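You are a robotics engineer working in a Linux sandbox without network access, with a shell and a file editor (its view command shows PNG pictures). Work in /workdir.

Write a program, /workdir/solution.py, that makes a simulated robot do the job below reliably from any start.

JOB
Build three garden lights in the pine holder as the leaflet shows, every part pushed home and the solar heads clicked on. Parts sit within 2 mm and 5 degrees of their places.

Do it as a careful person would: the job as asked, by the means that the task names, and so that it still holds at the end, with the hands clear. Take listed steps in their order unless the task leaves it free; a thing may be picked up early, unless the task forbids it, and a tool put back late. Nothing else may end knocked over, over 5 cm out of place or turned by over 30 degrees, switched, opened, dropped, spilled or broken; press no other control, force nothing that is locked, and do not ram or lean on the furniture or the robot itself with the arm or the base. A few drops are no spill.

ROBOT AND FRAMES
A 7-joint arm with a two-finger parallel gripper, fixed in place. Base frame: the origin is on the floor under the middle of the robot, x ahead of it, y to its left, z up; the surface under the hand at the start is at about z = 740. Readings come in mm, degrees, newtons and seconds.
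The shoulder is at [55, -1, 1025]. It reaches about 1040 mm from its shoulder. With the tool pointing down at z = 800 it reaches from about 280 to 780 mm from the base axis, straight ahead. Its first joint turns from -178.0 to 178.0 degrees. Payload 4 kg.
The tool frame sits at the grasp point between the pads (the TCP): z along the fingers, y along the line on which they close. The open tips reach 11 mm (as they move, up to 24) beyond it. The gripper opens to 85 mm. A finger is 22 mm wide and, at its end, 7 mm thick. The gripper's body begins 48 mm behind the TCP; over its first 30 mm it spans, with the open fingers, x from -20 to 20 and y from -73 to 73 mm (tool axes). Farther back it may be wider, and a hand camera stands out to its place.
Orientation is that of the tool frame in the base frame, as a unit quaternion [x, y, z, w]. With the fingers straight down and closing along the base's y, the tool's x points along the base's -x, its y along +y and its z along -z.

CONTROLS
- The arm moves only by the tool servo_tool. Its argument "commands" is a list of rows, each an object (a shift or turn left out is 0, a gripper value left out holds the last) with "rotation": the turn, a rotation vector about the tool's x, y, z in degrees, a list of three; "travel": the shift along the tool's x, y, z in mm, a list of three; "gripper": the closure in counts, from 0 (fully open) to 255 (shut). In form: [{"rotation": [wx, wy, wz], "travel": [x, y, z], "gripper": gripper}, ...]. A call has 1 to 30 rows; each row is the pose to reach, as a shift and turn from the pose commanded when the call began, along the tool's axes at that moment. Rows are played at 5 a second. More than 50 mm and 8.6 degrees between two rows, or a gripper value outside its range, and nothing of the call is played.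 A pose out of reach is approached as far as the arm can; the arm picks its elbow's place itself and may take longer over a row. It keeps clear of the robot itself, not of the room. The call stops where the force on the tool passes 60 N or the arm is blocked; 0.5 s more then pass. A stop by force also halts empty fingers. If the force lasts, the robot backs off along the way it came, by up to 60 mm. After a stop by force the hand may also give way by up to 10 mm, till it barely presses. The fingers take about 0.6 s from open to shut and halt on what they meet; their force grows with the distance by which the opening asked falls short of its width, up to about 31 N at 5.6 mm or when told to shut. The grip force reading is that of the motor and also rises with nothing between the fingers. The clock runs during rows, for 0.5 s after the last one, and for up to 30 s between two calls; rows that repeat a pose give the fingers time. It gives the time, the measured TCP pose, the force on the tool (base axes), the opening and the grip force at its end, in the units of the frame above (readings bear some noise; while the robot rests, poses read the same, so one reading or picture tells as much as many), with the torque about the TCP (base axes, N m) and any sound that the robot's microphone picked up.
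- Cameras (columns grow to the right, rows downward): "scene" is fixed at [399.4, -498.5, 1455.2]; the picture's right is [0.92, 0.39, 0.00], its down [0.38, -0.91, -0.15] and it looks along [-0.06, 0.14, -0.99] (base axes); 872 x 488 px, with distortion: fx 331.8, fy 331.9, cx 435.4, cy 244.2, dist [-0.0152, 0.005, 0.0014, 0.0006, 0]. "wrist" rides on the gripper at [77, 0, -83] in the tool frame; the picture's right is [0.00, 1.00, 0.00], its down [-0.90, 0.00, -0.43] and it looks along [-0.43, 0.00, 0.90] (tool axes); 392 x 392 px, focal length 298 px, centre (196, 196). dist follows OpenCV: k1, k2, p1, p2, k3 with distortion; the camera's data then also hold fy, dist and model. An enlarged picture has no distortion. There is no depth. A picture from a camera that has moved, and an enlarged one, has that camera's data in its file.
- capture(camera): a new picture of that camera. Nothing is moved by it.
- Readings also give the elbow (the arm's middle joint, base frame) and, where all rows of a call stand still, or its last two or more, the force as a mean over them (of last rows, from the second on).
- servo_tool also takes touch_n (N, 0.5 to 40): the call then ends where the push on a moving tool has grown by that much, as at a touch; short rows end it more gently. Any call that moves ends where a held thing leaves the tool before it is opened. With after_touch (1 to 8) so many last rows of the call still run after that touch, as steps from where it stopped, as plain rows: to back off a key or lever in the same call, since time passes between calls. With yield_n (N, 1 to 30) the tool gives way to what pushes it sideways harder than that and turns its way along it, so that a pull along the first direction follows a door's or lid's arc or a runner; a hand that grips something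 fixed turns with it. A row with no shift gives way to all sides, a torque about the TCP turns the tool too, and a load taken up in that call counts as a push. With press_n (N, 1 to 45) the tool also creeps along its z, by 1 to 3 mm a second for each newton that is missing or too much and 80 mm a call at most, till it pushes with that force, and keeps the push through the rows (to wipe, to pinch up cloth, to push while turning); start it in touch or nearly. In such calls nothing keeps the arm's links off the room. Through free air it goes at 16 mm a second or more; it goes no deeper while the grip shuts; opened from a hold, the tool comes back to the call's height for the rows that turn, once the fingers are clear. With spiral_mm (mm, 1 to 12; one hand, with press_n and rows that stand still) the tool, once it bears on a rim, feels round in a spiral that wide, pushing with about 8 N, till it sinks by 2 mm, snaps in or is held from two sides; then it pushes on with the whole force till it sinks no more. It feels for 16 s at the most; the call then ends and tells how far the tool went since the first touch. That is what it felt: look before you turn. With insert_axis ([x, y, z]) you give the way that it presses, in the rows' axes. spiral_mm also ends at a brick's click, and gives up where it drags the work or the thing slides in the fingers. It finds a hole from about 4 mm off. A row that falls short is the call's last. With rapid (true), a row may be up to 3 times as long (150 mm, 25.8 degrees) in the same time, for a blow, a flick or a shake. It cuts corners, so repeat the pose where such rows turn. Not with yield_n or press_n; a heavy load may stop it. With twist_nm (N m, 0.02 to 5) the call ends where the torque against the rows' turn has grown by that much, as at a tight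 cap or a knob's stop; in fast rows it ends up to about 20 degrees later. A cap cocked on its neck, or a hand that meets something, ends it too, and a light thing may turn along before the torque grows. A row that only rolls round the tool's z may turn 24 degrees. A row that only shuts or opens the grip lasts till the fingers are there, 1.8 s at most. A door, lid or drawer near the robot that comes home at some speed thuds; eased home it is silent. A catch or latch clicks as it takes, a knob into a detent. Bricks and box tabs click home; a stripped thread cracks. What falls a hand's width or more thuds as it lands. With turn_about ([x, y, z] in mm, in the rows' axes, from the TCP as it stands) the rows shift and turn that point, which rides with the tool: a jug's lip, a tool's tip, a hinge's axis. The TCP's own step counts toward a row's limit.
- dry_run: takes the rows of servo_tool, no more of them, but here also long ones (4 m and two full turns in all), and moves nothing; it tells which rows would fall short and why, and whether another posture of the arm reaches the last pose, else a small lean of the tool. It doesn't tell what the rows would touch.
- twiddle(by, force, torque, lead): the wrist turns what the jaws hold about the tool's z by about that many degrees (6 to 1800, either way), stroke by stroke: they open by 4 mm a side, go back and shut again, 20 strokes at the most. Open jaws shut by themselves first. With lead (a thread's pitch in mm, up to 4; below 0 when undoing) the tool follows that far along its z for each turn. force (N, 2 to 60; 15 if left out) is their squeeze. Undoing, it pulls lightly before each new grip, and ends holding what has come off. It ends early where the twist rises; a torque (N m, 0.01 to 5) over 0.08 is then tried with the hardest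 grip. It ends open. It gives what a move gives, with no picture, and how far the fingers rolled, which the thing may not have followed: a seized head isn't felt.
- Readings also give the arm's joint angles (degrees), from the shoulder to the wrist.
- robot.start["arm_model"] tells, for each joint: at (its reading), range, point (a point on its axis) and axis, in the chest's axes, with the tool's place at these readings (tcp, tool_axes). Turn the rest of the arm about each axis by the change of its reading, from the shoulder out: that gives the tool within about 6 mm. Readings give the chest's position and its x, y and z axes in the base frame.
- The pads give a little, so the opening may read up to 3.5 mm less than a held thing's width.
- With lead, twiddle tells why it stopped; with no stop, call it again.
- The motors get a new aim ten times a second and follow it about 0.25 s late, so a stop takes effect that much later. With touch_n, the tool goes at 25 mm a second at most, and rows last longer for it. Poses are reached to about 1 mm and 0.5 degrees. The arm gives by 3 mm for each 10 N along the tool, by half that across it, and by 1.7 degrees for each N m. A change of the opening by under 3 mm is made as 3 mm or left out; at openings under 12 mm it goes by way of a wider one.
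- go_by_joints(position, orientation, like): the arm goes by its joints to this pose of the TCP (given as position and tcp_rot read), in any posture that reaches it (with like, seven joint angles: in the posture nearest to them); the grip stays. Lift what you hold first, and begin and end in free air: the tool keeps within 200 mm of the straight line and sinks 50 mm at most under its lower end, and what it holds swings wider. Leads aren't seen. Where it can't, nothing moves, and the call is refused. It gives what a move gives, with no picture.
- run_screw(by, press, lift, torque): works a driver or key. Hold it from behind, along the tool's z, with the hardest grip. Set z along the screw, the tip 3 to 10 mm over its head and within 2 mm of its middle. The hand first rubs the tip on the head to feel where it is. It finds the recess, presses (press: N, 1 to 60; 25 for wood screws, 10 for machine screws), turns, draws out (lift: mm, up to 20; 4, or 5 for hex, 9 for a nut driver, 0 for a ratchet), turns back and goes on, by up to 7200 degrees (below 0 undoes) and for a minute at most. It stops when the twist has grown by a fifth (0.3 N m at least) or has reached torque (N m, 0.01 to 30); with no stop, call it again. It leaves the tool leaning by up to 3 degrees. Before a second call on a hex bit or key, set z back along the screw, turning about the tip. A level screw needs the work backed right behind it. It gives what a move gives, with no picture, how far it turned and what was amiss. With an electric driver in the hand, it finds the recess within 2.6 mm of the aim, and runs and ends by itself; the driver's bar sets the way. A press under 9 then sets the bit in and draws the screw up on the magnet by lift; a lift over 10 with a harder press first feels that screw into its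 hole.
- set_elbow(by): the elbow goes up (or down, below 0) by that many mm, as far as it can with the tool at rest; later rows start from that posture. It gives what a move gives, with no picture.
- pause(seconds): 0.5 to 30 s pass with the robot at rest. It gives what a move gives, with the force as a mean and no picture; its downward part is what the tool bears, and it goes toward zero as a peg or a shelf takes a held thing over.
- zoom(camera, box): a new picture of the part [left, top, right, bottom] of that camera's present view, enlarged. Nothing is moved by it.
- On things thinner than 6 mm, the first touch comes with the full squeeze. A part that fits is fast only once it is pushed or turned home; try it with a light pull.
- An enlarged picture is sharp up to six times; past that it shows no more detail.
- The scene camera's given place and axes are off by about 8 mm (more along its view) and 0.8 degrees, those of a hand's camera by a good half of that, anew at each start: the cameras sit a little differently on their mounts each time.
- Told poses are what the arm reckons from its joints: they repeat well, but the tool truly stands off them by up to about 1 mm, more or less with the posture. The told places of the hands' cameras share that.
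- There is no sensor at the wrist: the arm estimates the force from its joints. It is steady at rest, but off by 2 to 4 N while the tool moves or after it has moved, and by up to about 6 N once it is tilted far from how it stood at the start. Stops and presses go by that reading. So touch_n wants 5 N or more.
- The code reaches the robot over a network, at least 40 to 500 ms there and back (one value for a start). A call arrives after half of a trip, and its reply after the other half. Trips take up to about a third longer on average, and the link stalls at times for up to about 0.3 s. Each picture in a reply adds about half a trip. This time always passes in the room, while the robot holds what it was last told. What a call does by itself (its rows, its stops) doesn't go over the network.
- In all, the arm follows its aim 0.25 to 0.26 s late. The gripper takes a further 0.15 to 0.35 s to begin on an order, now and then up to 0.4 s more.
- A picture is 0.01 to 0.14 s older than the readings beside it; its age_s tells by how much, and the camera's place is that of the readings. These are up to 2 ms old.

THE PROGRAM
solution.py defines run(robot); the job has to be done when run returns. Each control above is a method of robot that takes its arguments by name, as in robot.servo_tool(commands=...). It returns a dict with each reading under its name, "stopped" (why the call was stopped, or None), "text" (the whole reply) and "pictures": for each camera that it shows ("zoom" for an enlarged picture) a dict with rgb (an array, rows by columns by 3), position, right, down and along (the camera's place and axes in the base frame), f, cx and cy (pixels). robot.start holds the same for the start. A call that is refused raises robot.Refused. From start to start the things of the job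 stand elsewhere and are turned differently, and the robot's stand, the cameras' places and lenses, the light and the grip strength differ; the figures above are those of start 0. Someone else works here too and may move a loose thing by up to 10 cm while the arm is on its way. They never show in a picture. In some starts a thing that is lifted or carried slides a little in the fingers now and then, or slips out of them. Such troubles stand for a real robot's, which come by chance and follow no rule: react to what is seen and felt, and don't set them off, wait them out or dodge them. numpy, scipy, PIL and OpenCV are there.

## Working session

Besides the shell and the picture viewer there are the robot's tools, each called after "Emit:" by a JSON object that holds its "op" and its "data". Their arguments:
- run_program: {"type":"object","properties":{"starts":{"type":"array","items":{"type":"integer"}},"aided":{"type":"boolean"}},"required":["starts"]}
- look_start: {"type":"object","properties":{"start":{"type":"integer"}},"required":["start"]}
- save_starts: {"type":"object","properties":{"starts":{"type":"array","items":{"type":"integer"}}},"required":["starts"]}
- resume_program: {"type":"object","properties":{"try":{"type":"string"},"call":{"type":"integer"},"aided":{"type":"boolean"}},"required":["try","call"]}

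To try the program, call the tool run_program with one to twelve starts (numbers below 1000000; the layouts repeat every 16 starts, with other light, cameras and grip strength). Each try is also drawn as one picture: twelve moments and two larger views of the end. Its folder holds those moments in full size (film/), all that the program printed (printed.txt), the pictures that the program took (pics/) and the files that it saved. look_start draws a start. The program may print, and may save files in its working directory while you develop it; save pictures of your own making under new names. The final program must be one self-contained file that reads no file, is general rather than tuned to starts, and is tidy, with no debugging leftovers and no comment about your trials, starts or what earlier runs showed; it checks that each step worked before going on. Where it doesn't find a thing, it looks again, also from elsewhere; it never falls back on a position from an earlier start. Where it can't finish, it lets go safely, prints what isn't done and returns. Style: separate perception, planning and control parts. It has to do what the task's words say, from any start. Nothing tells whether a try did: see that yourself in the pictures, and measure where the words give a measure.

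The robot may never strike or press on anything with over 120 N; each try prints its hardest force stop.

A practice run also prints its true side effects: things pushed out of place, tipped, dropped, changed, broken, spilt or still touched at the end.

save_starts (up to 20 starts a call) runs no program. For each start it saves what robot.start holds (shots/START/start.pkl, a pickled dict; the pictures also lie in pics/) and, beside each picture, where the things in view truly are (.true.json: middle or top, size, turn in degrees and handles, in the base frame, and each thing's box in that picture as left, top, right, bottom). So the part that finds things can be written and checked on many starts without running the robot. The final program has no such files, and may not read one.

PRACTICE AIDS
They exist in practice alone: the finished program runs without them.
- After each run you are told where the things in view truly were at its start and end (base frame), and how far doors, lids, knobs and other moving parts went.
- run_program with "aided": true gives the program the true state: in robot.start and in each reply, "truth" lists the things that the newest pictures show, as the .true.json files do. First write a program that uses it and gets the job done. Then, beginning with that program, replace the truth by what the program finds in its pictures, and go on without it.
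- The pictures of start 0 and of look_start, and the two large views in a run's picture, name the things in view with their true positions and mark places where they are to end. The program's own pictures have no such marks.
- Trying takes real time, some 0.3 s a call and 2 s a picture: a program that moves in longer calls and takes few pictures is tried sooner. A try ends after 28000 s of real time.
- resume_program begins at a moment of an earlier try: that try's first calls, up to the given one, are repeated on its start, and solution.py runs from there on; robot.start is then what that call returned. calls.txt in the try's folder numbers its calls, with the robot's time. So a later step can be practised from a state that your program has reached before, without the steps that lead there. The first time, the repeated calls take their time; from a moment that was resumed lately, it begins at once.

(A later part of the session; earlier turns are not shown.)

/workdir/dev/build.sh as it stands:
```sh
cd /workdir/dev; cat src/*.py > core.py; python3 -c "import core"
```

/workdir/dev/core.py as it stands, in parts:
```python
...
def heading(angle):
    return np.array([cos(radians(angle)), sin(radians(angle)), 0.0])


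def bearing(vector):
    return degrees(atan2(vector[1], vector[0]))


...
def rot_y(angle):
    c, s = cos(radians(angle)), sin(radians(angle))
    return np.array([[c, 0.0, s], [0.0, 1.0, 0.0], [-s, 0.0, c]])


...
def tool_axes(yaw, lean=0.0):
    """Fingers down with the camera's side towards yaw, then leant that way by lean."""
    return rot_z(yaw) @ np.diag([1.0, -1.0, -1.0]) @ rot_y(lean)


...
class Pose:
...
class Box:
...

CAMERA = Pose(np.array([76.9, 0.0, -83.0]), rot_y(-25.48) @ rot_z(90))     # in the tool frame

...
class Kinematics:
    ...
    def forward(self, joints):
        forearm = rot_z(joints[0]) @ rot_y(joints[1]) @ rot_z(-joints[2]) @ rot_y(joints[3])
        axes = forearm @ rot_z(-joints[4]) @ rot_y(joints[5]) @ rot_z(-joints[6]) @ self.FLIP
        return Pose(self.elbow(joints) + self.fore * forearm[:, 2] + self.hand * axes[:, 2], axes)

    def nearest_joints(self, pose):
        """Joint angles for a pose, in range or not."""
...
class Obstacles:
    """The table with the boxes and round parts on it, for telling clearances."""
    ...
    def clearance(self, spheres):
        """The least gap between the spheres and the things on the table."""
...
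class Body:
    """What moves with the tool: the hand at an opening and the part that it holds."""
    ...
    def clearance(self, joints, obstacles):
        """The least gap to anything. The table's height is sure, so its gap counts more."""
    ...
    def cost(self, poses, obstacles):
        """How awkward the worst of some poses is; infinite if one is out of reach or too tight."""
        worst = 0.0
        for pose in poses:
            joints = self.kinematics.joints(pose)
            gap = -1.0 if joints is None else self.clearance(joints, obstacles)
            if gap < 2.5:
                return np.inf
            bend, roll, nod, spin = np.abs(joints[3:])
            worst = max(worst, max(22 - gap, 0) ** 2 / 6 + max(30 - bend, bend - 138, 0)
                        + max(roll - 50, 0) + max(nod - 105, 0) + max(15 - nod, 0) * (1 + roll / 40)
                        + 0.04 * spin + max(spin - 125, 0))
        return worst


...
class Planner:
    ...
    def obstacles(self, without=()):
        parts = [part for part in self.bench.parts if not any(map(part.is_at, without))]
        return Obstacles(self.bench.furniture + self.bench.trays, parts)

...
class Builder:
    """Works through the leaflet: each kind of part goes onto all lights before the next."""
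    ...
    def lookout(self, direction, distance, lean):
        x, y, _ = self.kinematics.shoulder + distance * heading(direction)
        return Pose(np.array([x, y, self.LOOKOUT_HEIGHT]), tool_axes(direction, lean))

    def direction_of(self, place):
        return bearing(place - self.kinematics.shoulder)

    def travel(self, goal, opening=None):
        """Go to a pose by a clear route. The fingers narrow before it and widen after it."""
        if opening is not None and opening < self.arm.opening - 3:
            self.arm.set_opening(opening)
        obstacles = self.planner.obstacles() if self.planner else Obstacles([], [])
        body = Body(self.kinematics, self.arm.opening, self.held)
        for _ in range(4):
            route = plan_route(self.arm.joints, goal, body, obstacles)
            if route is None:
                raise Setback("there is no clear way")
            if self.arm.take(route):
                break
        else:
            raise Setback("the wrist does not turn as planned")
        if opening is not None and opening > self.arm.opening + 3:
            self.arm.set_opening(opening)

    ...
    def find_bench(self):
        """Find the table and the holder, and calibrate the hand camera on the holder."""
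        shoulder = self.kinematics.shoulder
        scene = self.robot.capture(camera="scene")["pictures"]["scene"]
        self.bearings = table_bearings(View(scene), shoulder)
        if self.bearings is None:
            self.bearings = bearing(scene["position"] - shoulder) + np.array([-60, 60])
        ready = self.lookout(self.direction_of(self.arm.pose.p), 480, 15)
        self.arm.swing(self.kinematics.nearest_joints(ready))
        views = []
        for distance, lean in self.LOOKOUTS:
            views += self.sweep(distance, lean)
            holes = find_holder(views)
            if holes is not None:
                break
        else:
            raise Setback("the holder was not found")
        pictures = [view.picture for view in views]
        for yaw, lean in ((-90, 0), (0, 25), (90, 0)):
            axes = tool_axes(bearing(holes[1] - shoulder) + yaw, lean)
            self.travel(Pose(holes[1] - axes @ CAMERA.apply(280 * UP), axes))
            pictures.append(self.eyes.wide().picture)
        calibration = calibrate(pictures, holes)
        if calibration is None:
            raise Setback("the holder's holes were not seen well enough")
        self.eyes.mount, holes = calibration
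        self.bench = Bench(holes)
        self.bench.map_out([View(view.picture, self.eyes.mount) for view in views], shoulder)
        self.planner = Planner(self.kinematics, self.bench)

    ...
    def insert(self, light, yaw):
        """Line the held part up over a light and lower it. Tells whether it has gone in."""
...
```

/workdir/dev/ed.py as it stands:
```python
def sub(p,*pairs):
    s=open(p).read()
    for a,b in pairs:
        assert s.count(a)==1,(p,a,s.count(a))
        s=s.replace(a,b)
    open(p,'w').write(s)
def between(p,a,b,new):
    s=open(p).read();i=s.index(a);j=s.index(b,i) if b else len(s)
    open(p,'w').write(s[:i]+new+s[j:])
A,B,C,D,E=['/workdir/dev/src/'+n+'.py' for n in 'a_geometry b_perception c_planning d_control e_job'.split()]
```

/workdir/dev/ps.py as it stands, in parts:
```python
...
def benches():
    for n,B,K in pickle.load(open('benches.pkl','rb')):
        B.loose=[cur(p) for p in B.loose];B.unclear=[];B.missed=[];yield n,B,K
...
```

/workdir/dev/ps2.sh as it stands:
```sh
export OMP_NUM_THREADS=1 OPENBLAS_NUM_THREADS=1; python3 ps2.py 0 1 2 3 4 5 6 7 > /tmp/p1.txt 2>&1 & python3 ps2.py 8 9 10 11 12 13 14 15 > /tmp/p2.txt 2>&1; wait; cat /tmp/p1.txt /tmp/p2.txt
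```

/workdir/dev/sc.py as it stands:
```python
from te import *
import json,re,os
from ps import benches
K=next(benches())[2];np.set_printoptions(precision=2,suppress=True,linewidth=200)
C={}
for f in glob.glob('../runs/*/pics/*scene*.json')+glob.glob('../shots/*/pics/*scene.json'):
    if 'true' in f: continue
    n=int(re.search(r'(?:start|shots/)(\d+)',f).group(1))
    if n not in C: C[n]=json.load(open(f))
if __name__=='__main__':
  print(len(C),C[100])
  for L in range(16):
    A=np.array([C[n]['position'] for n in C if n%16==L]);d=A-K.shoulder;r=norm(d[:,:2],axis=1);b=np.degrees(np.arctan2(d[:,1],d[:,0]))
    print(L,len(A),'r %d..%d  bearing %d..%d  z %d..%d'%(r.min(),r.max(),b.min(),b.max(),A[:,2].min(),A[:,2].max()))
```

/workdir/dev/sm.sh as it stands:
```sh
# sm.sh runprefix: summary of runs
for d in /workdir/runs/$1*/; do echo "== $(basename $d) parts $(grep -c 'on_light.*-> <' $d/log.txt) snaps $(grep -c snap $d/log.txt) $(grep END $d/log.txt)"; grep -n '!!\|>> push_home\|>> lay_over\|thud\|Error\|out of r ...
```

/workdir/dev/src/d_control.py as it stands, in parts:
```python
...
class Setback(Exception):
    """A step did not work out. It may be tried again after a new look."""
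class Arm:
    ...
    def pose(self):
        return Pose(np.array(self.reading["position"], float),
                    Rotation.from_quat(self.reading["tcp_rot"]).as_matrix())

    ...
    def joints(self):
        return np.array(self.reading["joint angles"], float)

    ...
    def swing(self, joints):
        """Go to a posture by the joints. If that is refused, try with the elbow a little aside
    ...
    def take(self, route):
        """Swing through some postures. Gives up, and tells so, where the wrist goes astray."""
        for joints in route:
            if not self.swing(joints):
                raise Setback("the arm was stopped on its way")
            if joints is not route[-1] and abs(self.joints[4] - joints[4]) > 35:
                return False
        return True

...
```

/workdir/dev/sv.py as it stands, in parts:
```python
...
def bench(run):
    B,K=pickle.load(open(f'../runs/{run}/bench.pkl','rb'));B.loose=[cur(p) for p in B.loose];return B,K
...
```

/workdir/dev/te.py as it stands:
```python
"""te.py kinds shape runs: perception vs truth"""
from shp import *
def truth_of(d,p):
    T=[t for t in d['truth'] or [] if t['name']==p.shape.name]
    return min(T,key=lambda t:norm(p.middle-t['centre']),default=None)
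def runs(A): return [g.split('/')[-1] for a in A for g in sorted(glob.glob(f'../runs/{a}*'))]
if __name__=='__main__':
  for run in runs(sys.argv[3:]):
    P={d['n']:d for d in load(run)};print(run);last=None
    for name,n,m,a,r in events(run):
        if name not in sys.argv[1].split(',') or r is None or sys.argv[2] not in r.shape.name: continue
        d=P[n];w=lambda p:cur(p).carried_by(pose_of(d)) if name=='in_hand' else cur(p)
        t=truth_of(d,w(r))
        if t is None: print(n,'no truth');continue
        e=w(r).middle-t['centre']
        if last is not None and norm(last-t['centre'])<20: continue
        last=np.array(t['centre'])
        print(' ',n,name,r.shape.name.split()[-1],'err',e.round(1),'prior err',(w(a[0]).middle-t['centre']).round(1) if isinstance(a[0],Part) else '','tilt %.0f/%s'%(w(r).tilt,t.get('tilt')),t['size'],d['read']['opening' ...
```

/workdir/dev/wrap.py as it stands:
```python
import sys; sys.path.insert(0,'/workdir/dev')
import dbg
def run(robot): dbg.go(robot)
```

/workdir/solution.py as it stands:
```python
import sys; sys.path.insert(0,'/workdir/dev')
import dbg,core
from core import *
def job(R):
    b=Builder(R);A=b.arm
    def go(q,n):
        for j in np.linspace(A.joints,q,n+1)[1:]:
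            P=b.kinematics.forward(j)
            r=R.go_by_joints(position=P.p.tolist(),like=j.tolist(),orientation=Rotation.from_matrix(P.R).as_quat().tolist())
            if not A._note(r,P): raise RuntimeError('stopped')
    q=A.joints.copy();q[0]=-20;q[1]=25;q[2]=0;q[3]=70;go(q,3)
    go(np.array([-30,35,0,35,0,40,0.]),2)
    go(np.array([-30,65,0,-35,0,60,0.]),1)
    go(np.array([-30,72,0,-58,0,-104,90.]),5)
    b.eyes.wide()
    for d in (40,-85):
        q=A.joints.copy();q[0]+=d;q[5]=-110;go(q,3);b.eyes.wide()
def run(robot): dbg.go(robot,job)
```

```bash
cd /workdir/dev; cat > sc7.py <<'E'
from sc import *
H=Box(Pose(np.array([14.,180,1537]),rot_y(-35)),np.array([37.,73,49])+25)
O=Obstacles([H],[]);B=Body(K,85)
def look(d,dist,lean):
    x,y,_=K.shoulder+dist*heading(d);return Pose(np.array([x,y,1170.]),tool_axes(d,lean))
for dist,lean in ((540,30),(560,40),(430,15),(480,15),(600,25)):
    q=K.nearest_joints(look(0,dist,lean));print(dist,lean,q.round(),[(d,round(B.clearance(K.nearest_joints(look(d,dist,lean)),O))) for d in range(-140,121,20)])
for n,b,k in [(x[0],x[1],x[2]) for x in benches()]:
    bs=[bearing(p.middle-k.shoulder) for p in b.loose];print(n,'parts',round(min(bs)),round(max(bs)),'holder',round(bearing(b.lights[1].hole-k.shoulder)),round(norm((b.lights[1].hole-k.shoulder)[:2])))
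E
python3 sc7.py; grep -h "go_by.*q \[" ../runs/028_start97/log.txt | head -14 | cut -c1-120
```

```text
540 30 [ 0. 10.  0. 81. -0. 60. -0.] [(-140, 82), (-120, 98), (-100, 108), (-80, 111), (-60, 107), (-40, 96), (-20, 81), (0, 64), (20, 45), (40, 27), (60, 10), (80, -5), (100, -38), (120, -42)]
560 40 [ 0.  7.  0. 90. -0. 43. -0.] [(-140, 68), (-120, 79), (-100, 86), (-80, 88), (-60, 86), (-40, 78), (-20, 67), (0, 54), (20, 40), (40, 26), (60, 13), (80, -3), (100, -22), (120, -39)]
430 15 [ 0.  5.  0. 80. -0. 80. -0.] [(-140, 60), (-120, 69), (-100, 74), (-80, 76), (-60, 74), (-40, 68), (-20, 60), (0, 50), (20, 39), (40, 22), (60, 4), (80, -12), (100, -58), (120, -45)]
480 15 [ 0. 12.  0. 72. -0. 81. -0.] [(-140, 93), (-120, 112), (-100, 124), (-80, 127), (-60, 122), (-40, 110), (-20, 92), (0, 72), (20, 51), (40, 31), (60, 14), (80, -3), (100, -53), (120, -37)]
600 25 [ 0. 22.  0. 62. -0. 71. -0.] [(-140, 149), (-120, 175), (-100, 193), (-80, 200), (-60, 192), (-40, 173), (-20, 148), (0, 121), (20, 96), (40, 75), (60, 51), (80, 22), (100, -32), (120, -11)]
0 parts -99 -8 holder -54 570
1 parts -9 90 holder 44 513
2 parts -103 -8 holder -60 532
3 parts -90 -5 holder -49 563
4 parts -5 88 holder 44 564
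5 parts -50 39 holder -5 547
6 parts -7 89 holder 49 564
7 parts -98 -22 holder -58 629
8 parts -97 -11 holder -49 564
9 parts -93 -2 holder -44 562
10 parts -51 39 holder 0 545
11 parts -42 54 holder 17 517
12 parts -55 44 holder 0 495
13 parts -105 -9 holder -60 532
14 parts -90 0 holder -44 513
15 parts -53 34 holder -17 517
#2 go_by_ t 9.4 [521.3, 132.7, 1170.2] F [-1.5, -0.9, -1.6] o 85.1 g 0.1 q [14, 12, -2, 72, 1, 81, 0]  
#3 go_by_ t 11.6 [592.6, -89.1, 1170.0] F [-0.2, 0.3, -1.5] o 85.1 g 0.0 q [-9, 10, 2, 81, -1, 60, 1]  
#6 go_by_ t 15.9 [584.5, 129.9, 1170.4] F [-1.4, -3.3, -1.3] o 85.1 g 0.0 q [13, 10, -1, 80, 0, 60, 0]  
#9 go_by_ t 20.2 [489.7, 326.9, 1170.2] F [-1.0, -1.3, -2.3] o 85.1 g 0.1 q [34, 10, -4, 80, 1, 60, -1]  
#12 go_by_ t 24.5 [325.2, 470.4, 1170.1] F [0.7, -2.3, -1.1] o 85.1 g 0.1 q [57, 10, -4, 80, 1, 60, 0]  
#16 go_by_ t 29.1 [117.3, 537.1, 1170.0] F [-0.2, -1.6, -1.3] o 85.1 g 0.0 q [71, 10, -16, 80, 4, 60, -3]  
#19 go_by_ t 38.8 [461.3, 333.7, 984.2] F [0.2, 0.9, -0.1] o 85.1 g 0.0 q [40, 32, 1, 75, 0, 73, -85]  
#22 go_by_ t 46.3 [407.7, 342.8, 987.6] F [-0.7, -0.7, -1.3] o 85.1 g 0.1 q [43, 12, -1, 110, 0, 33, 0]  
#25 go_by_ t 53.7 [400.4, 396.0, 985.1] F [1.0, 1.2, -2.4] o 85.1 g 0.1 q [50, 32, 1, 75, 0, 74, 86]  
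#28 go_by_ t 68.9 [412.0, 409.4, 1170.4] F [-1.6, -0.9, -1.2] o 85.1 g 0.0 q [52, 10, 3, 80, 0, 60, 0]  
#30 go_by_ t 71.8 [117.0, 537.0, 1170.1] F [-0.4, -1.5, -2.4] o 85.1 g 0.1 q [72, 10, -15, 80, 4, 60, -3]  
#40 go_by_ t 90.9 [325.0, 470.9, 1170.3] F [-1.3, -0.7, -0.8] o 85.1 g 0.0 q [59, 10, -2, 80, 0, 60, 0]  
#46 go_by_ t 98.3 [489.6, 326.7, 1169.7] F [-2.2, -0.2, 0.5] o 85.1 g 0.0 q [39, 10, 2, 80, -1, 60, 1]  
#51 go_by_ t 104.8 [583.6, 129.2, 1169.4] F [0.6, -1.6, -0.5] o 85.1 g 0.0 q [14, 10, 0, 81, 0, 59, 0]  
```

```bash
cd /workdir/dev; cat > /tmp/e.py <<'E'
import sys; sys.path.insert(0,'/workdir/dev')
from ed import *
sub(A,('''CAMERA = Pose(np.array([76.9''','''MAST_BEARING = 100.0        # turned further than this, the upper arm nears the robot's own mast
MAST_HEAD = Box(Pose(np.array([14.0, 180.0, 1537.0]), rot_y(-35)), np.array([62.0, 98.0, 74.0]))
CAMERA = Pose(np.array([76.9'''))
sub(C,('''            bend, roll, nod, spin = np.abs(joints[3:])
''','''            bend, roll, nod, spin = np.abs(joints[3:])
'''),
('''                        + 0.04 * spin + max(spin - 125, 0))''','''                        + 0.04 * spin + max(spin - 125, 0) + 3 * max(joints[0] - MAST_BEARING, 0))'''),
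('return Obstacles(self.bench.furniture + self.bench.trays, parts)','return Obstacles([MAST_HEAD] + self.bench.furniture + self.bench.trays, parts)'))
sub(D,('''            if not self.swing(joints):
                raise Setback("the arm was stopped on its way")''','''            before = self.joints
            if not self.swing(joints):
                if "blocked" in str(self.reading["stopped"]):
                    self.swing(before)
                raise Setback("the arm was stopped on its way")'''))
sub(E,('''        x, y, _ = self.kinematics.shoulder + distance * heading(direction)
        return Pose(np.array([x, y, self.LOOKOUT_HEIGHT]), tool_axes(direction, lean))
''','''        """A pose to look down from. Towards the mast the arm stretches, to keep its elbow low."""
        direction = min(direction, MAST_BEARING - 15)
        stretch = 2 * max(direction - 30, 0)
        x, y, _ = self.kinematics.shoulder + (distance + stretch) * heading(direction)
        return Pose(np.array([x, y, self.LOOKOUT_HEIGHT]), tool_axes(direction, lean - stretch / 10))
'''),
('else Obstacles([], [])','else Obstacles([MAST_HEAD], [])'),
('''        ready = self.lookout(self.direction_of(self.arm.pose.p), 480, 15)
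        self.arm.swing(self.kinematics.nearest_joints(ready))
''','''        ready = self.lookout(min(self.direction_of(self.arm.pose.p), 40), 480, 15)
        self.arm.take([self.kinematics.nearest_joints(ready)])
'''))
E
python3 /tmp/e.py; ./build.sh; cat > sc7.py <<'E'
from sc import *
O=Obstacles([MAST_HEAD],[]);B=Body(K,85)
class F: kinematics=K;LOOKOUT_HEIGHT=1170.
look=lambda *a:Builder.lookout(F,*a)
for dist,lean in ((540,30),(560,40),(430,15),(480,15)):
    print(dist,lean,K.nearest_joints(look(100,dist,lean)).round(),K.joints(look(100,dist,lean)) is not None,[(d,round(B.clearance(K.nearest_joints(look(d,dist,lean)),O))) for d in range(0,101,10)])
for q in ([88,7,0,90,0,82,90],[75,19,0,83,0,77,105],[95,15,0,90,0,77,85],[124.7,-50.2,77.3,95.6,48.9,96.1,132.8],[57,16,-2,85,0,79,121]):
    q=np.array(q,float);g=K.nearest_joints(look(min(bearing(K.forward(q).p-K.shoulder),40),480,15))
    print(q,[round(B.clearance(j,O)) for j in np.linspace(q,g,14)])
E
python3 sc7.py; python3 - <<'E'
import json;print(open('/workdir/runs/028_start100/calls.txt').read()[:600])
E
grep -m1 -o "'stopped'.\{200\}" ../runs/028_start100/log.txt; cat rec.py | head -40
```

```text
540 30 [85. 37.  0. 35. -0. 90.  0.] True [(0, 64), (10, 54), (20, 45), (30, 36), (40, 37), (50, 47), (60, 54), (70, 59), (80, 55), (90, 53), (100, 53)]
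560 40 [85. 30.  0. 51. -0. 70.  0.] True [(0, 54), (10, 47), (20, 40), (30, 33), (40, 28), (50, 30), (60, 37), (70, 40), (80, 39), (90, 32), (100, 32)]
430 15 [ 85.  31.   0.  41.  -0. 103.  -0.] True [(0, 50), (10, 44), (20, 39), (30, 32), (40, 27), (50, 28), (60, 36), (70, 41), (80, 32), (90, 29), (100, 29)]
480 15 [ 85.  44.   0.  17.  -0. 115.  -0.] False [(0, 72), (10, 61), (20, 51), (30, 41), (40, 48), (50, 60), (60, 70), (70, 72), (80, 76), (90, 89), (100, 89)]
[88.  7.  0. 90.  0. 82. 90.] [-10, -6, -4, -2, 0, 4, 8, 13, 18, 23, 29, 35, 41, 48]
[ 75.  19.   0.  83.   0.  77. 105.] [20, 23, 26, 29, 31, 34, 36, 38, 40, 42, 43, 45, 46, 48]
[95. 15.  0. 90.  0. 77. 85.] [-12, -8, -3, 2, 7, 12, 17, 22, 26, 31, 35, 40, 44, 48]
[124.7 -50.2  77.3  95.6  48.9  96.1 132.8] [304, 311, 274, 236, 198, 161, 128, 96, 73, 55, 45, 40, 52, 77]
[ 57.  16.  -2.  85.   0.  79. 121.] [31, 32, 34, 35, 36, 38, 39, 40, 41, 43, 44, 45, 46, 48]
1 0.1 s capture
2 3.3 s go_by_joints
3 4.7 s go_by_joints
4 5.8 s pause
5 5.8 s capture
6 8.2 s go_by_joints
7 9.4 s go_by_joints
8 10.4 s pause
9 10.5 s capture
10 12.9 s go_by_joints
11 14.0 s go_by_joints
12 15.1 s pause
13 15.1 s capture
14 17.1 s go_by_joints
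15 18.0 s go_by_joints
16 19.1 s pause
17 19.1 s capture
18 21.0 s go_by_joints
19 22.0 s go_by_joints
20 23.1 s pause
21 23.1 s capture
22 24.9 s go_by_joints
23 25.9 s go_by_joints
24 27.0 s pause
25 27.1 s capture
26 28.8 s go_by_joints
27 30.1 s go_by_joints
28 31.1 s pause
29 32.0 s go_by_joints
30 33.1 s pause
31 34.0 s go_by_j
"""dev proxy: logs calls, keeps pictures with truth"""
import pickle,time,numpy as np,cv2
class Rec:
    def __init__(s,robot):
        s.r=robot;s.start=robot.start;s.Refused=robot.Refused;s.f=open('log.txt','w');s.n=0;s.last=robot.start;s.pf=open('pics.pkl','wb');s.t0=time.time();s.truth=robot.start.get('truth');s.tag=''
    def say(s,*a): print(*a,file=s.f,flush=True)
    def __getattr__(s,name):
        def call(**k):
            s.n+=1
            kk={a:(len(b) if a=='commands' else np.round(b,2).tolist() if isinstance(b,(list,float)) else b) for a,b in k.items()}
            try: r=getattr(s.r,name)(**k)
            except s.r.Refused as e: s.say(f'#{s.n}',name,kk,'REFUSED',e);raise
            if 'position' in r:
                s.last=r
                ex={a:b for a,b in r.items() if a not in('text','truth','pictures','elbow','chest position','chest axes',"joints allow a turn about the tool's z of",'time_s','position','tcp_rot','ft_force','mean force','moment','opening','gripper_force','joint angles','stopped') and not a.startswith('stopped in')}
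                s.say(f'#{s.n}',name[:6],*[f'{a[:5]}={b}' for a,b in kk.items() if a not in('position','orientation','like')],'t',r['time_s'],r['position'],'F',r['ft_force'],'o',r['opening'],'g',r['gripper_force'],'q',[int(round(x)) for x in r['joint angles']],(r['stopped'] or '')[:60],ex or '')
            for cam,c in r.get('pictures',{}).items():
                s.truth=r.get('truth');c['n']=s.n
                d=dict(c);d['rgb']=cv2.imencode('.png',c['rgb'])[1];d.update(n=s.n,cam=cam,tag=s.tag,truth=r.get('truth'),read={a:s.last[a] for a in('position','tcp_rot','opening','joint angles')})
                pickle.dump(d,s.pf);s.pf.flush()
            return r
        return call
def load(run):
    L=[]
    with open(f'/workdir/runs/{run}/pics.pkl','rb') as f:
        while True:
            try: d=pickle.load(f)
            except EOFError: return L
            d['rgb']=cv2.imdecode(d['rgb'],1);L.append(d)
```

```bash
cd /workdir/dev; cat ps2.py; time sh ps2.sh | cut -c1-220
```

```text
"""offline: the whole sequence"""
from ps import *
for n,B,K in benches():
    if len(sys.argv)>1 and str(n) not in sys.argv[1:]: continue
    P=Planner(K,B);out=[];t0=time.time();q=K.nearest_joints(Pose(np.array([*B.holder.pose.p[:2],1170]),tool_axes(bearing(B.holder.pose.p-K.shoulder),30)));mg=99
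    def go(goal,op,held=None):
        global q,mg
        body=Body(K,op,held);ob=P.obstacles();t=time.time();r=plan_route(q,goal,body,ob)
        if time.time()-t>1.2: out.append(f'(t{time.time()-t:.0f})')
        if r is None:
            out.append('NOROUTE');st=K.forward(q);print(dbg.fmt(st),dbg.fmt(goal),held is not None,[round(body.clearance(K.nearest_joints(st.moved(h*UP)),ob)) for h in range(-80,240,20)],round(body.clearance(K.nearest_joints(goal),ob)));return
        r=[q]+r;mg=min(mg,min(body.clearance(j,ob) for a,b in zip(r,r[1:]) for j in np.linspace(a,b,8)));q=r[-1]
    for _ in range(22):
        light=P.next_light()
        if light.needs is None: break
        g=P.next_grasp(light)
        if g is None: out.append('NONE');break
        s=g.part.shape;go(P.over(g.pose),s.free_opening);B.forget(g.part)
        se=P.seating(g.held,light) if s is light.needs else None
        if se is None or se.cost==np.inf:
            h=P.lay_overs(g.held.shape,light)(g.held);out.append(f'[lay {s.name[-4:]} g{g.cost:.0f} {dbg.fmt(h)}]');go(P.over(h.pose),s.width,g.held);B.note(h.part)
        else:
            out.append(f'{g.cost:.0f}/{se.cost:.0f}');go(pose_for(g.held,light.seat().moved((s.overlap+21)*UP),yaw_of(se.pose)),s.width,g.held);light.parts.append(light.seat());q=K.nearest_joints(se.pose.moved(80*UP))
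    print(n,*out,f'gap{mg:.0f} {time.time()-t0:.0f}s',flush=True)
0 93/64 94/61 95/60 1/0 1/0 0/0 0/0 12/2 60/2 28/4 0/0 3/0 5/0 0/0 3/0 gap15 26s
1 (t2) 96/70 (t4) (t3) 102/78 (t11) (t2) 100/76 0/0 0/0 3/0 0/0 3/0 16/5 6/0 (t2) 0/0 0/0 (t3) 28/8 (t13) 0/0 1/0 gap13 70s
2 98/61 102/72 116/81 1/0 1/0 0/0 9/0 5/1 7/2 0/0 0/0 0/0 7/0 0/0 3/0 gap18 29s
3 94/58 94/68 94/68 1/0 3/0 6/1 1/0 1/0 15/3 9/1 0/0 0/0 3/0 3/0 13/3 gap20 27s
4 88/55 (t6) 89/63 89/63 (t6) 3/0 3/0 6/1 4/0 0/0 8/1 29/6 (t11) 0/0 7/1 46/4 0/0 1/0 gap7 55s
5 88/62 89/64 89/51 0/0 0/0 3/0 14/2 0/0 17/5 42/6 (t8) 15/3 0/0 0/0 1/0 3/0 gap4 41s
6 91/62 (t3) (t8) 92/59 (t7) (t5) 93/59 (t5) 4/1 3/0 4/0 33/7 (t5) 1/0 0/0 0/0 0/0 15/4 1/0 1/0 6/1 gap14 54s
7 [lay base g61 <hold c26 <[655.  -62.8 770.5] yaw60 lean-38> <base m[652.  -68.  763.2] t59.5 y60>>] 91/59 91/58 91/58 4/1 1/0 0/0 15/3 18/6 53/30 0/0 3/0 6/1 3/0 3/0 7/1 gap20 27s
8 93/65 94/60 93/65 1/0 1/0 0/0 0/0 15/4 [lay base g49 <hold c37 <[ 146.4 -518.   769.9] yaw-75 lean48> <base m[ 148.  -524.   763.9] t90.0 y-75>>] 28/18 0/0 0/0 20/5 1/1 3/0 6/1 gap19 57s
9 94/66 94/68 95/70 3/0 4/0 6/1 0/0 0/0 7/1 6/0 0/0 4/0 14/4 0/0 1/0 gap15 32s
10 92/59 95/55 94/67 1/0 2/0 3/0 0/0 0/0 0/0 7/0 0/0 6/1 22/6 2/0 3/0 gap17 37s
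11 95/62 96/68 94/67 3/0 6/1 10/2 10/2 0/0 3/0 0/0 0/0 0/0 9/2 0/0 1/0 gap20 33s
12 94/56 103/77 95/71 1/0 0/0 3/0 8/1 3/0 0/0 0/0 1/0 3/0 1/0 1/0 2/0 gap19 30s
13 94/71 104/82 110/82 0/0 0/0 0/0 34/3 0/0 11/3 0/0 0/0 3/0 0/0 0/0 3/0 gap19 26s
14 93/62 99/71 98/70 0/0 0/0 3/0 29/7 (t4) 3/0 49/1 0/0 0/0 1/0 0/0 0/0 3/0 gap18 31s
15 117/73 114/77 118/99 1/0 1/0 0/0 16/0 0/0 11/3 16/4 0/0 0/0 4/0 7/1 7/1 gap11 30s
real	5m32.064s
user	9m43.230s
sys	0m0.282s
```

```bash
cd /workdir/dev; sed -i 's/np.array(\[62.0, 98.0, 74.0\])/np.array([52.0, 88.0, 64.0])/' src/a_geometry.py; ./build.sh; export OMP_NUM_THREADS=1 OPENBLAS_NUM_THREADS=1; (python3 ps2.py 1 > /tmp/p1.txt &  python3 ps2.py 4 6 > /tmp/p2.txt; wait); cat /tmp/p1.txt /tmp/p2.txt; cp wrap.py ../solution.py
```

```text
1 96/70 (t3) (t2) 102/78 (t6) 100/76 0/0 0/0 3/0 0/0 3/0 16/5 6/0 0/0 0/0 (t3) 26/6 (t19) 0/0 1/0 gap12 64s
4 88/55 (t4) 89/63 89/63 3/0 3/0 6/1 4/0 0/0 8/1 29/6 (t17) 0/0 7/1 46/4 0/0 1/0 gap7 54s
6 91/62 (t3) 92/59 (t4) (t4) 93/59 (t5) 4/1 3/0 4/0 33/7 (t4) 1/0 0/0 0/0 0/0 15/4 1/0 1/0 6/1 gap13 42s
```

```bash
cd /workdir/dev; cp keep/core_027.py core.py; export OMP_NUM_THREADS=1 OPENBLAS_NUM_THREADS=1; (python3 ps2.py 1 > /tmp/p1.txt &  python3 ps2.py 4 6 > /tmp/p2.txt; wait); cat /tmp/p1.txt /tmp/p2.txt; ./build.sh; grep -c MAST_HEAD core.py
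```

```text
1 96/67 100/75 97/72 0/0 0/0 3/0 0/0 3/0 16/5 6/0 0/0 0/0 (t3) 26/6 (t19) 0/0 1/0 gap12 53s
4 88/55 89/63 89/63 3/0 3/0 6/1 4/0 0/0 8/1 29/6 (t9) 0/0 7/1 46/4 0/0 1/0 gap7 41s
6 91/62 92/59 93/59 4/1 3/0 4/0 33/7 (t4) 1/0 0/0 0/0 0/0 15/4 1/0 1/0 6/1 gap14 25s
3
```

Emit:
{"op": "run_program", "data": {"starts": [100,113,116,118,129,132,134,148], "aided": true}}

```text
start 100: the program ran to its end; ended at 1066 s after 728 calls; force stops 0; side effects: none; picture: runs/031_start100/film.png
truly, at the start (base frame, mm): ground spike middle [86.0, 615.0, 773.0], turned -33.0 degrees; steel stem middle [162.0, 732.0, 802.0], turned -33.0 degrees; reflector base middle [615.0, 521.0, 777.0], turned 133.0 degrees; ribbed lens middle [440.0, 318.0, 762.0], turned 176.0 degrees; ground spike middle [144.0, 576.0, 773.0], turned -33.0 degrees; steel stem middle [221.0, 694.0, 802.0], turned -33.0 degrees; reflector base middle [566.0, 213.0, 777.0], turned 133.0 degrees; ribbed lens middle [425.0, 159.0, 762.0], turned 136.0 degrees; ground spike middle [203.0, 538.0, 773.0], turned -33.0 degrees; steel stem middle [279.0, 656.0, 802.0], turned -33.0 degrees; reflector base middle [504.0, 104.0, 777.0], turned 10.0 degrees; ribbed lens middle [811.0, 48.0, 762.0], turned 58.0 degrees; solar head middle [515.0, 438.0, 750.0], turned 8.0 degrees; solar head middle [628.0, 81.0, 750.0], turned 103.0 degrees; solar head middle [666.0, -54.0, 750.0], turned 159.0 degrees; parts board middle [174.0, 623.0, 756.0], turned -33.0 degrees
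truly, at the end (base frame, mm): ground spike middle [386.0, 469.0, 794.0], turned 104.0 degrees; steel stem middle [386.0, 469.0, 870.0], turned -46.0 degrees; reflector base middle [541.0, 314.0, 935.0], turned 118.0 degrees; ribbed lens middle [386.0, 470.0, 963.0], turned -168.0 degrees; ground spike middle [464.0, 392.0, 794.0], turned 122.0 degrees; steel stem middle [464.0, 392.0, 870.0], turned -62.0 degrees; reflector base middle [386.0, 470.0, 935.0], turned -106.0 degrees; ribbed lens middle [463.0, 392.0, 963.0], turned 149.0 degrees; ground spike middle [541.0, 314.0, 794.0], turned -135.0 degrees; steel stem middle [541.0, 314.0, 870.0], turned -77.0 degrees; reflector base middle [464.0, 392.0, 935.0], turned 39.0 degrees; ribbed lens middle [541.0, 314.0, 964.0], turned 104.0 degrees; solar head middle [386.0, 470.0, 990.0], turned 135.0 degrees; solar head middle [541.0, 315.0, 990.0], turned 135.0 degrees; solar head middle [463.0, 392.0, 990.0], turned 135.0 degrees
The lights are built.

start 113: the program ran to its end; ended at 1175 s after 760 calls; force stops 0; side effects: none; picture: runs/031_start113/film.png
truly, at the start (base frame, mm): ground spike middle [61.0, 590.0, 773.0], turned -53.0 degrees; steel stem middle [173.0, 674.0, 802.0], turned -53.0 degrees; reflector base middle [406.0, 143.0, 777.0], turned -137.0 degrees; ribbed lens middle [232.0, 362.0, 762.0], turned -101.0 degrees; ground spike middle [102.0, 534.0, 773.0], turned -53.0 degrees; steel stem middle [215.0, 618.0, 802.0], turned -53.0 degrees; reflector base middle [642.0, 442.0, 777.0], turned -42.0 degrees; ribbed lens middle [475.0, 187.0, 762.0], turned -81.0 degrees; ground spike middle [144.0, 478.0, 773.0], turned -53.0 degrees; steel stem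 middle [257.0, 562.0, 802.0], turned -53.0 degrees; reflector base middle [887.0, 146.0, 777.0], turned 25.0 degrees; ribbed lens middle [654.0, -93.0, 762.0], turned -54.0 degrees; solar head middle [527.0, 73.0, 750.0], turned 0.0 degrees; solar head middle [396.0, 286.0, 750.0], turned 115.0 degrees; solar head middle [701.0, -8.0, 750.0], turned 107.0 degrees; parts board middle [147.0, 567.0, 756.0], turned -53.0 degrees
truly, at the end (base frame, mm): steel stem middle [351.0, 435.0, 870.0], turned -69.0 degrees; reflector base middle [351.0, 435.0, 935.0], turned -93.0 degrees; ribbed lens middle [427.0, 357.0, 963.0], turned -118.0 degrees; ground spike middle [506.0, 279.0, 794.0], turned -133.0 degrees; steel stem middle [506.0, 279.0, 870.0], turned -99.0 degrees; reflector base middle [427.0, 357.0, 935.0], turned -28.0 degrees; ribbed lens middle [351.0, 435.0, 963.0], turned 54.0 degrees; ground spike middle [427.0, 357.0, 794.0], turned 101.0 degrees; steel stem middle [427.0, 357.0, 870.0], turned -85.0 degrees; reflector base middle [506.0, 279.0, 935.0], turned 55.0 degrees; ribbed lens middle [506.0, 279.0, 963.0], turned -9.0 degrees; solar head middle [427.0, 357.0, 990.0], turned -45.0 degrees; solar head middle [506.0, 279.0, 990.0], turned 135.0 degrees; solar head middle [351.0, 435.0, 990.0], turned 135.0 degrees
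Setback: the solar head is not between the fingers.
The lights are built.

start 116: the program ran to its end; ended at 1062 s after 734 calls; force stops 0; side effects: none; picture: runs/031_start116/film.png
truly, at the start (base frame, mm): ground spike middle [85.0, 615.0, 773.0], turned -33.0 degrees; steel stem middle [162.0, 732.0, 802.0], turned -33.0 degrees; reflector base middle [615.0, 521.0, 777.0], turned 133.0 degrees; ribbed lens middle [440.0, 318.0, 762.0], turned 176.0 degrees; ground spike middle [144.0, 576.0, 773.0], turned -33.0 degrees; steel stem middle [221.0, 694.0, 802.0], turned -33.0 degrees; reflector base middle [566.0, 213.0, 777.0], turned 133.0 degrees; ribbed lens middle [424.0, 159.0, 762.0], turned 136.0 degrees; ground spike middle [203.0, 538.0, 773.0], turned -33.0 degrees; steel stem middle [279.0, 656.0, 802.0], turned -33.0 degrees; reflector base middle [504.0, 105.0, 777.0], turned 10.0 degrees; ribbed lens middle [811.0, 48.0, 762.0], turned 58.0 degrees; solar head middle [515.0, 438.0, 750.0], turned 8.0 degrees; solar head middle [628.0, 81.0, 750.0], turned 103.0 degrees; solar head middle [666.0, -54.0, 750.0], turned 159.0 degrees; parts board middle [174.0, 623.0, 756.0], turned -33.0 degrees
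truly, at the end (base frame, mm): ground spike middle [385.0, 470.0, 794.0], turned 124.0 degrees; steel stem middle [385.0, 470.0, 870.0], turned -45.0 degrees; reflector base middle [541.0, 315.0, 935.0], turned 118.0 degrees; ribbed lens middle [385.0, 470.0, 964.0], turned -165.0 degrees; ground spike middle [463.0, 392.0, 794.0], turned 151.0 degrees; steel stem middle [463.0, 392.0, 870.0], turned -62.0 degrees; reflector base middle [385.0, 470.0, 935.0], turned -107.0 degrees; ribbed lens middle [463.0, 392.0, 963.0], turned 150.0 degrees; ground spike middle [541.0, 315.0, 794.0], turned -149.0 degrees; steel stem middle [541.0, 315.0, 870.0], turned -77.0 degrees; reflector base middle [463.0, 392.0, 935.0], turned 39.0 degrees; ribbed lens middle [541.0, 315.0, 963.0], turned 103.0 degrees; solar head middle [385.0, 470.0, 990.0], turned 135.0 degrees; solar head middle [541.0, 315.0, 990.0], turned 135.0 degrees; solar head middle [464.0, 392.0, 990.0], turned 135.0 degrees
The lights are built.

start 118: the program ran to its end; ended at 1137 s after 735 calls; force stops 0; side effects: none; picture: runs/031_start118/film.png
truly, at the start (base frame, mm): ground spike middle [66.0, 584.0, 773.0], turned -16.0 degrees; steel stem middle [104.0, 720.0, 802.0], turned -16.0 degrees; reflector base middle [558.0, 102.0, 777.0], turned -132.0 degrees; ribbed lens middle [517.0, 217.0, 762.0], turned 145.0 degrees; ground spike middle [134.0, 565.0, 773.0], turned -16.0 degrees; steel stem middle [172.0, 701.0, 802.0], turned -16.0 degrees; reflector base middle [436.0, 336.0, 777.0], turned 37.0 degrees; ribbed lens middle [506.0, 50.0, 762.0], turned -35.0 degrees; ground spike middle [201.0, 547.0, 773.0], turned -16.0 degrees; steel stem middle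 [239.0, 682.0, 802.0], turned -16.0 degrees; reflector base middle [579.0, 11.0, 777.0], turned -144.0 degrees; ribbed lens middle [881.0, 190.0, 762.0], turned 139.0 degrees; solar head middle [655.0, 482.0, 750.0], turned 141.0 degrees; solar head middle [311.0, 326.0, 750.0], turned 175.0 degrees; solar head middle [702.0, -82.0, 750.0], turned 116.0 degrees; dish block middle [686.0, 233.0, 751.0], turned -45.0 degrees
truly, at the end (base frame, mm): ground spike middle [350.0, 505.0, 794.0], turned 45.0 degrees; steel stem middle [350.0, 505.0, 870.0], turned -46.0 degrees; reflector base middle [506.0, 349.0, 935.0], turned -102.0 degrees; ribbed lens middle [351.0, 505.0, 963.0], turned 174.0 degrees; steel stem middle [428.0, 427.0, 870.0], turned -60.0 degrees; reflector base middle [351.0, 505.0, 935.0], turned 51.0 degrees; ribbed lens middle [428.0, 427.0, 963.0], turned 10.0 degrees; ground spike middle [506.0, 349.0, 794.0], turned -136.0 degrees; steel stem middle [506.0, 349.0, 870.0], turned -60.0 degrees; reflector base middle [428.0, 427.0, 935.0], turned -69.0 degrees; ribbed lens middle [506.0, 349.0, 963.0], turned 169.0 degrees; solar head middle [428.0, 427.0, 990.0], turned 135.0 degrees; solar head middle [506.0, 349.0, 990.0], turned 136.0 degrees; solar head middle [351.0, 505.0, 990.0], turned 135.0 degrees
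The lights are built.

start 129: the program ran to its end; ended at 1460 s after 888 calls; force stops 0; side effects: none; picture: runs/031_start129/film.png
truly, at the start (base frame, mm): ground spike middle [61.0, 590.0, 773.0], turned -53.0 degrees; steel stem middle [174.0, 674.0, 802.0], turned -53.0 degrees; reflector base middle [406.0, 143.0, 777.0], turned -137.0 degrees; ribbed lens middle [232.0, 362.0, 762.0], turned -101.0 degrees; ground spike middle [102.0, 534.0, 773.0], turned -53.0 degrees; steel stem middle [215.0, 618.0, 802.0], turned -53.0 degrees; reflector base middle [642.0, 441.0, 777.0], turned -42.0 degrees; ribbed lens middle [475.0, 187.0, 762.0], turned -81.0 degrees; ground spike middle [144.0, 478.0, 773.0], turned -53.0 degrees; steel stem middle [257.0, 562.0, 802.0], turned -53.0 degrees; reflector base middle [887.0, 146.0, 777.0], turned 25.0 degrees; ribbed lens middle [654.0, -94.0, 762.0], turned -54.0 degrees; solar head middle [527.0, 73.0, 750.0], turned 0.0 degrees; solar head middle [396.0, 285.0, 750.0], turned 115.0 degrees; solar head middle [701.0, -8.0, 750.0], turned 107.0 degrees; dish block middle [686.0, 162.0, 751.0], turned -45.0 degrees
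truly, at the end (base frame, mm): ground spike middle [351.0, 435.0, 794.0], turned 123.0 degrees; steel stem middle [351.0, 435.0, 870.0], turned -74.0 degrees; reflector base middle [351.0, 435.0, 935.0], turned -95.0 degrees; ribbed lens middle [428.0, 357.0, 963.0], turned -120.0 degrees; ground spike middle [505.0, 279.0, 794.0], turned -127.0 degrees; steel stem middle [505.0, 279.0, 870.0], turned -102.0 degrees; reflector base middle [505.0, 279.0, 935.0], turned 148.0 degrees; ribbed lens middle [351.0, 435.0, 963.0], turned 48.0 degrees; ground spike middle [427.0, 357.0, 794.0], turned 96.0 degrees; steel stem middle [427.0, 357.0, 870.0], turned -89.0 degrees; reflector base middle [427.0, 357.0, 935.0], turned 52.0 degrees; ribbed lens middle [506.0, 279.0, 964.0], turned -14.0 degrees; solar head middle [428.0, 357.0, 990.0], turned -45.0 degrees; solar head middle [506.0, 279.0, 990.0], turned -45.0 degrees; solar head middle [351.0, 435.0, 990.0], turned 135.0 degrees
Setback: the arm could not rise.
Setback: the arm was stopped on its way.
Setback: the solar head is not where it was.
The lights are built.

start 132: the program ran to its end; ended at 1046 s after 720 calls; force stops 0; side effects: none; picture: runs/031_start132/film.png
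truly, at the start (base frame, mm): ground spike middle [86.0, 615.0, 773.0], turned -33.0 degrees; steel stem middle [162.0, 732.0, 802.0], turned -33.0 degrees; reflector base middle [615.0, 521.0, 777.0], turned 133.0 degrees; ribbed lens middle [440.0, 318.0, 762.0], turned 176.0 degrees; ground spike middle [144.0, 576.0, 773.0], turned -33.0 degrees; steel stem middle [221.0, 694.0, 802.0], turned -33.0 degrees; reflector base middle [566.0, 213.0, 777.0], turned 133.0 degrees; ribbed lens middle [425.0, 159.0, 762.0], turned 136.0 degrees; ground spike middle [203.0, 538.0, 773.0], turned -33.0 degrees; steel stem middle [279.0, 656.0, 802.0], turned -33.0 degrees; reflector base middle [504.0, 104.0, 777.0], turned 10.0 degrees; ribbed lens middle [811.0, 48.0, 762.0], turned 58.0 degrees; solar head middle [628.0, 81.0, 750.0], turned 103.0 degrees; solar head middle [666.0, -54.0, 750.0], turned 159.0 degrees; dish block middle [721.0, 198.0, 751.0], turned -45.0 degrees
truly, at the end (base frame, mm): ground spike middle [385.0, 470.0, 794.0], turned 127.0 degrees; steel stem middle [385.0, 470.0, 870.0], turned -44.0 degrees; reflector base middle [541.0, 315.0, 935.0], turned 117.0 degrees; ribbed lens middle [385.0, 470.0, 964.0], turned -167.0 degrees; ground spike middle [462.0, 392.0, 794.0], turned 126.0 degrees; steel stem middle [462.0, 392.0, 870.0], turned -61.0 degrees; reflector base middle [385.0, 470.0, 935.0], turned -105.0 degrees; ribbed lens middle [463.0, 392.0, 963.0], turned 151.0 degrees; ground spike middle [541.0, 315.0, 794.0], turned -140.0 degrees; steel stem middle [541.0, 315.0, 870.0], turned -77.0 degrees; reflector base middle [463.0, 392.0, 935.0], turned 40.0 degrees; ribbed lens middle [541.0, 315.0, 963.0], turned 87.0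 degrees; solar head middle [385.0, 470.0, 990.0], turned 135.0 degrees; solar head middle [541.0, 315.0, 990.0], turned 135.0 degrees; solar head middle [463.0, 392.0, 990.0], turned 135.0 degrees
The lights are built.

start 134: the program ran to its end; ended at 1200 s after 766 calls; force stops 0; side effects: none; picture: runs/031_start134/film.png
truly, at the start (base frame, mm): ground spike middle [66.0, 584.0, 773.0], turned -16.0 degrees; steel stem middle [104.0, 720.0, 802.0], turned -16.0 degrees; reflector base middle [558.0, 102.0, 777.0], turned -132.0 degrees; ribbed lens middle [517.0, 217.0, 762.0], turned 145.0 degrees; ground spike middle [134.0, 565.0, 773.0], turned -16.0 degrees; steel stem middle [172.0, 701.0, 802.0], turned -16.0 degrees; reflector base middle [436.0, 336.0, 777.0], turned 37.0 degrees; ribbed lens middle [506.0, 50.0, 762.0], turned -35.0 degrees; ground spike middle [201.0, 547.0, 773.0], turned -16.0 degrees; steel stem middle [239.0, 682.0, 802.0], turned -16.0 degrees; reflector base middle [579.0, 11.0, 777.0], turned -144.0 degrees; ribbed lens middle [881.0, 190.0, 762.0], turned 139.0 degrees; solar head middle [655.0, 482.0, 750.0], turned 141.0 degrees; solar head middle [311.0, 326.0, 750.0], turned 175.0 degrees; solar head middle [702.0, -82.0, 750.0], turned 116.0 degrees
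truly, at the end (base frame, mm): ground spike middle [350.0, 505.0, 794.0], turned -124.0 degrees; steel stem middle [350.0, 505.0, 870.0], turned -46.0 degrees; reflector base middle [506.0, 350.0, 935.0], turned -102.0 degrees; ribbed lens middle [350.0, 505.0, 963.0], turned 173.0 degrees; ground spike middle [428.0, 427.0, 794.0], turned 39.0 degrees; steel stem middle [428.0, 427.0, 870.0], turned -61.0 degrees; reflector base middle [350.0, 505.0, 935.0], turned 66.0 degrees; ribbed lens middle [428.0, 427.0, 963.0], turned 9.0 degrees; ground spike middle [506.0, 350.0, 794.0], turned -134.0 degrees; steel stem middle [506.0, 350.0, 870.0], turned -45.0 degrees; reflector base middle [428.0, 427.0, 935.0], turned -70.0 degrees; ribbed lens middle [506.0, 350.0, 963.0], turned 170.0 degrees; solar head middle [506.0, 350.0, 990.0], turned 135.0 degrees; solar head middle [350.0, 505.0, 990.0], turned 135.0 degrees; solar head middle [428.0, 427.0, 990.0], turned 136.0 degrees
The lights are built.

start 148: the program ran to its end; ended at 1268 s after 722 calls; force stops 0; side effects: none; picture: runs/031_start148/film.png
truly, at the start (base frame, mm): ground spike middle [86.0, 615.0, 773.0], turned -33.0 degrees; steel stem middle [162.0, 732.0, 802.0], turned -33.0 degrees; reflector base middle [615.0, 521.0, 777.0], turned 133.0 degrees; ribbed lens middle [440.0, 318.0, 762.0], turned 176.0 degrees; ground spike middle [144.0, 576.0, 773.0], turned -33.0 degrees; steel stem middle [221.0, 694.0, 802.0], turned -33.0 degrees; reflector base middle [566.0, 213.0, 777.0], turned 133.0 degrees; ribbed lens middle [425.0, 159.0, 762.0], turned 136.0 degrees; ground spike middle [203.0, 538.0, 773.0], turned -33.0 degrees; steel stem middle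 [279.0, 656.0, 802.0], turned -33.0 degrees; reflector base middle [504.0, 104.0, 777.0], turned 10.0 degrees; ribbed lens middle [811.0, 48.0, 762.0], turned 58.0 degrees; solar head middle [515.0, 438.0, 750.0], turned 8.0 degrees; solar head middle [628.0, 81.0, 750.0], turned 103.0 degrees; solar head middle [666.0, -54.0, 750.0], turned 159.0 degrees; dish block middle [721.0, 198.0, 751.0], turned -45.0 degrees
truly, at the end (base frame, mm): ground spike middle [385.0, 470.0, 794.0], turned 122.0 degrees; steel stem middle [385.0, 470.0, 870.0], turned -46.0 degrees; reflector base middle [541.0, 315.0, 935.0], turned 119.0 degrees; ribbed lens middle [385.0, 470.0, 963.0], turned -167.0 degrees; ground spike middle [463.0, 392.0, 794.0], turned 124.0 degrees; steel stem middle [463.0, 392.0, 870.0], turned -62.0 degrees; reflector base middle [385.0, 470.0, 935.0], turned -105.0 degrees; ribbed lens middle [463.0, 392.0, 963.0], turned 150.0 degrees; ground spike middle [541.0, 315.0, 794.0], turned 12.0 degrees; steel stem middle [541.0, 315.0, 870.0], turned -76.0 degrees; reflector base middle [463.0, 392.0, 935.0], turned 36.0 degrees; ribbed lens middle [541.0, 315.0, 963.0], turned 104.0 degrees; solar head middle [385.0, 470.0, 990.0], turned 135.0 degrees; solar head middle [541.0, 315.0, 990.0], turned 135.0 degrees; solar head middle [463.0, 392.0, 990.0], turned 135.0 degrees
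The lights are built.
```

```bash
cd /workdir/dev; cp core.py keep/core_031.py; sh sm.sh 031 150; grep -c 'REFUSED' ../runs/031*/log.txt; grep -h 'REFUSED' ../runs/031*/log.txt | sed -E "s/.*'like': (\[[^]]*\]).*/\1/" | head -20; grep -l 'leant\|blocked' ../runs/031*/log.txt; awk 'length>100{print FILENAME": "FNR": "length}' src/*.py; python3 -m pyflakes core.py 2>&1 | head; python3 -m pycodestyle --max-line-length=100 core.py 2>&1 | head
```

```text
== 031_start100 parts 15 snaps 3 END real 942 sim 1065.6
== 031_start113 parts 15 snaps 3 END real 990 sim 1175.1
698:!! fetch the solar head is not between the fingers
== 031_start116 parts 15 snaps 3 END real 946 sim 1061.5
== 031_start118 parts 15 snaps 3 END real 979 sim 1136.7
== 031_start129 parts 15 snaps 3 END real 1316 sim 1459.9
443:!! fetch the arm could not rise
774:#672 go_by_ t 1026.7 [284.9, 234.4, 948.0] the held thing left the tool; the commanded pose is now the  {'heard': 'thud'}
775:!! insert the arm was stopped on its way
903:!! fetch the solar head is not where it was
937:>> lay_over 
972:>> lay_over 
== 031_start132 parts 15 snaps 3 END real 919 sim 1046.1
== 031_start134 parts 16 snaps 3 END real 993 sim 1199.6
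807:>> push_home  <head m[428.8 427.2 991. ] t0.1 y-158> 30
== 031_start148 parts 15 snaps 3 END real 1042 sim 1268.2
../runs/031_start100/log.txt:0
../runs/031_start113/log.txt:5
../runs/031_start116/log.txt:0
../runs/031_start118/log.txt:3
../runs/031_start129/log.txt:4
../runs/031_start132/log.txt:0
../runs/031_start134/log.txt:3
../runs/031_start148/log.txt:0
[100.08, 33.13, 0.0, 102.28, 35.41, 38.9, -90.29]
[105.68, 29.73, 0.0, 58.15, 33.38, 92.3, -70.79]
[96.08, 29.73, -12.0, 58.15, 33.38, 92.3, -70.79]
[100.36, 33.41, 0.0, 76.37, 18.08, 63.2, 109.1]
[100.23, 33.35, 0.0, 76.15, 18.1, 63.21, 109.08]
[97.74, 26.53, 0.0, 66.2, 29.86, 71.88, -27.56]
[104.67, 31.66, 0.0, 57.49, 30.84, 78.72, -32.04]
[95.07, 31.66, -12.0, 57.49, 30.84, 78.72, -32.04]
[100.05, 33.2, 0.0, 102.13, 35.35, 38.96, -90.18]
[105.73, 29.39, 0.0, 58.53, 33.4, 91.75, -70.81]
[96.13, 29.39, -12.0, 58.53, 33.4, 91.75, -70.81]
[100.33, 33.5, 0.0, 76.2, 18.06, 63.28, 109.16]
[97.73, 26.42, 0.0, 66.41, 29.87, 71.49, -27.94]
[104.56, 31.64, 0.0, 57.38, 30.5, 78.77, -31.33]
[94.96, 31.64, -12.0, 57.38, 30.5, 78.77, -31.33]
src/b_perception.py: 712: 102
src/b_perception.py: 743: 101
src/e_job.py: 31: 101
src/e_job.py: 371: 101
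python3.13: No module named pyflakes
python3.13: No module named pycodestyle
```

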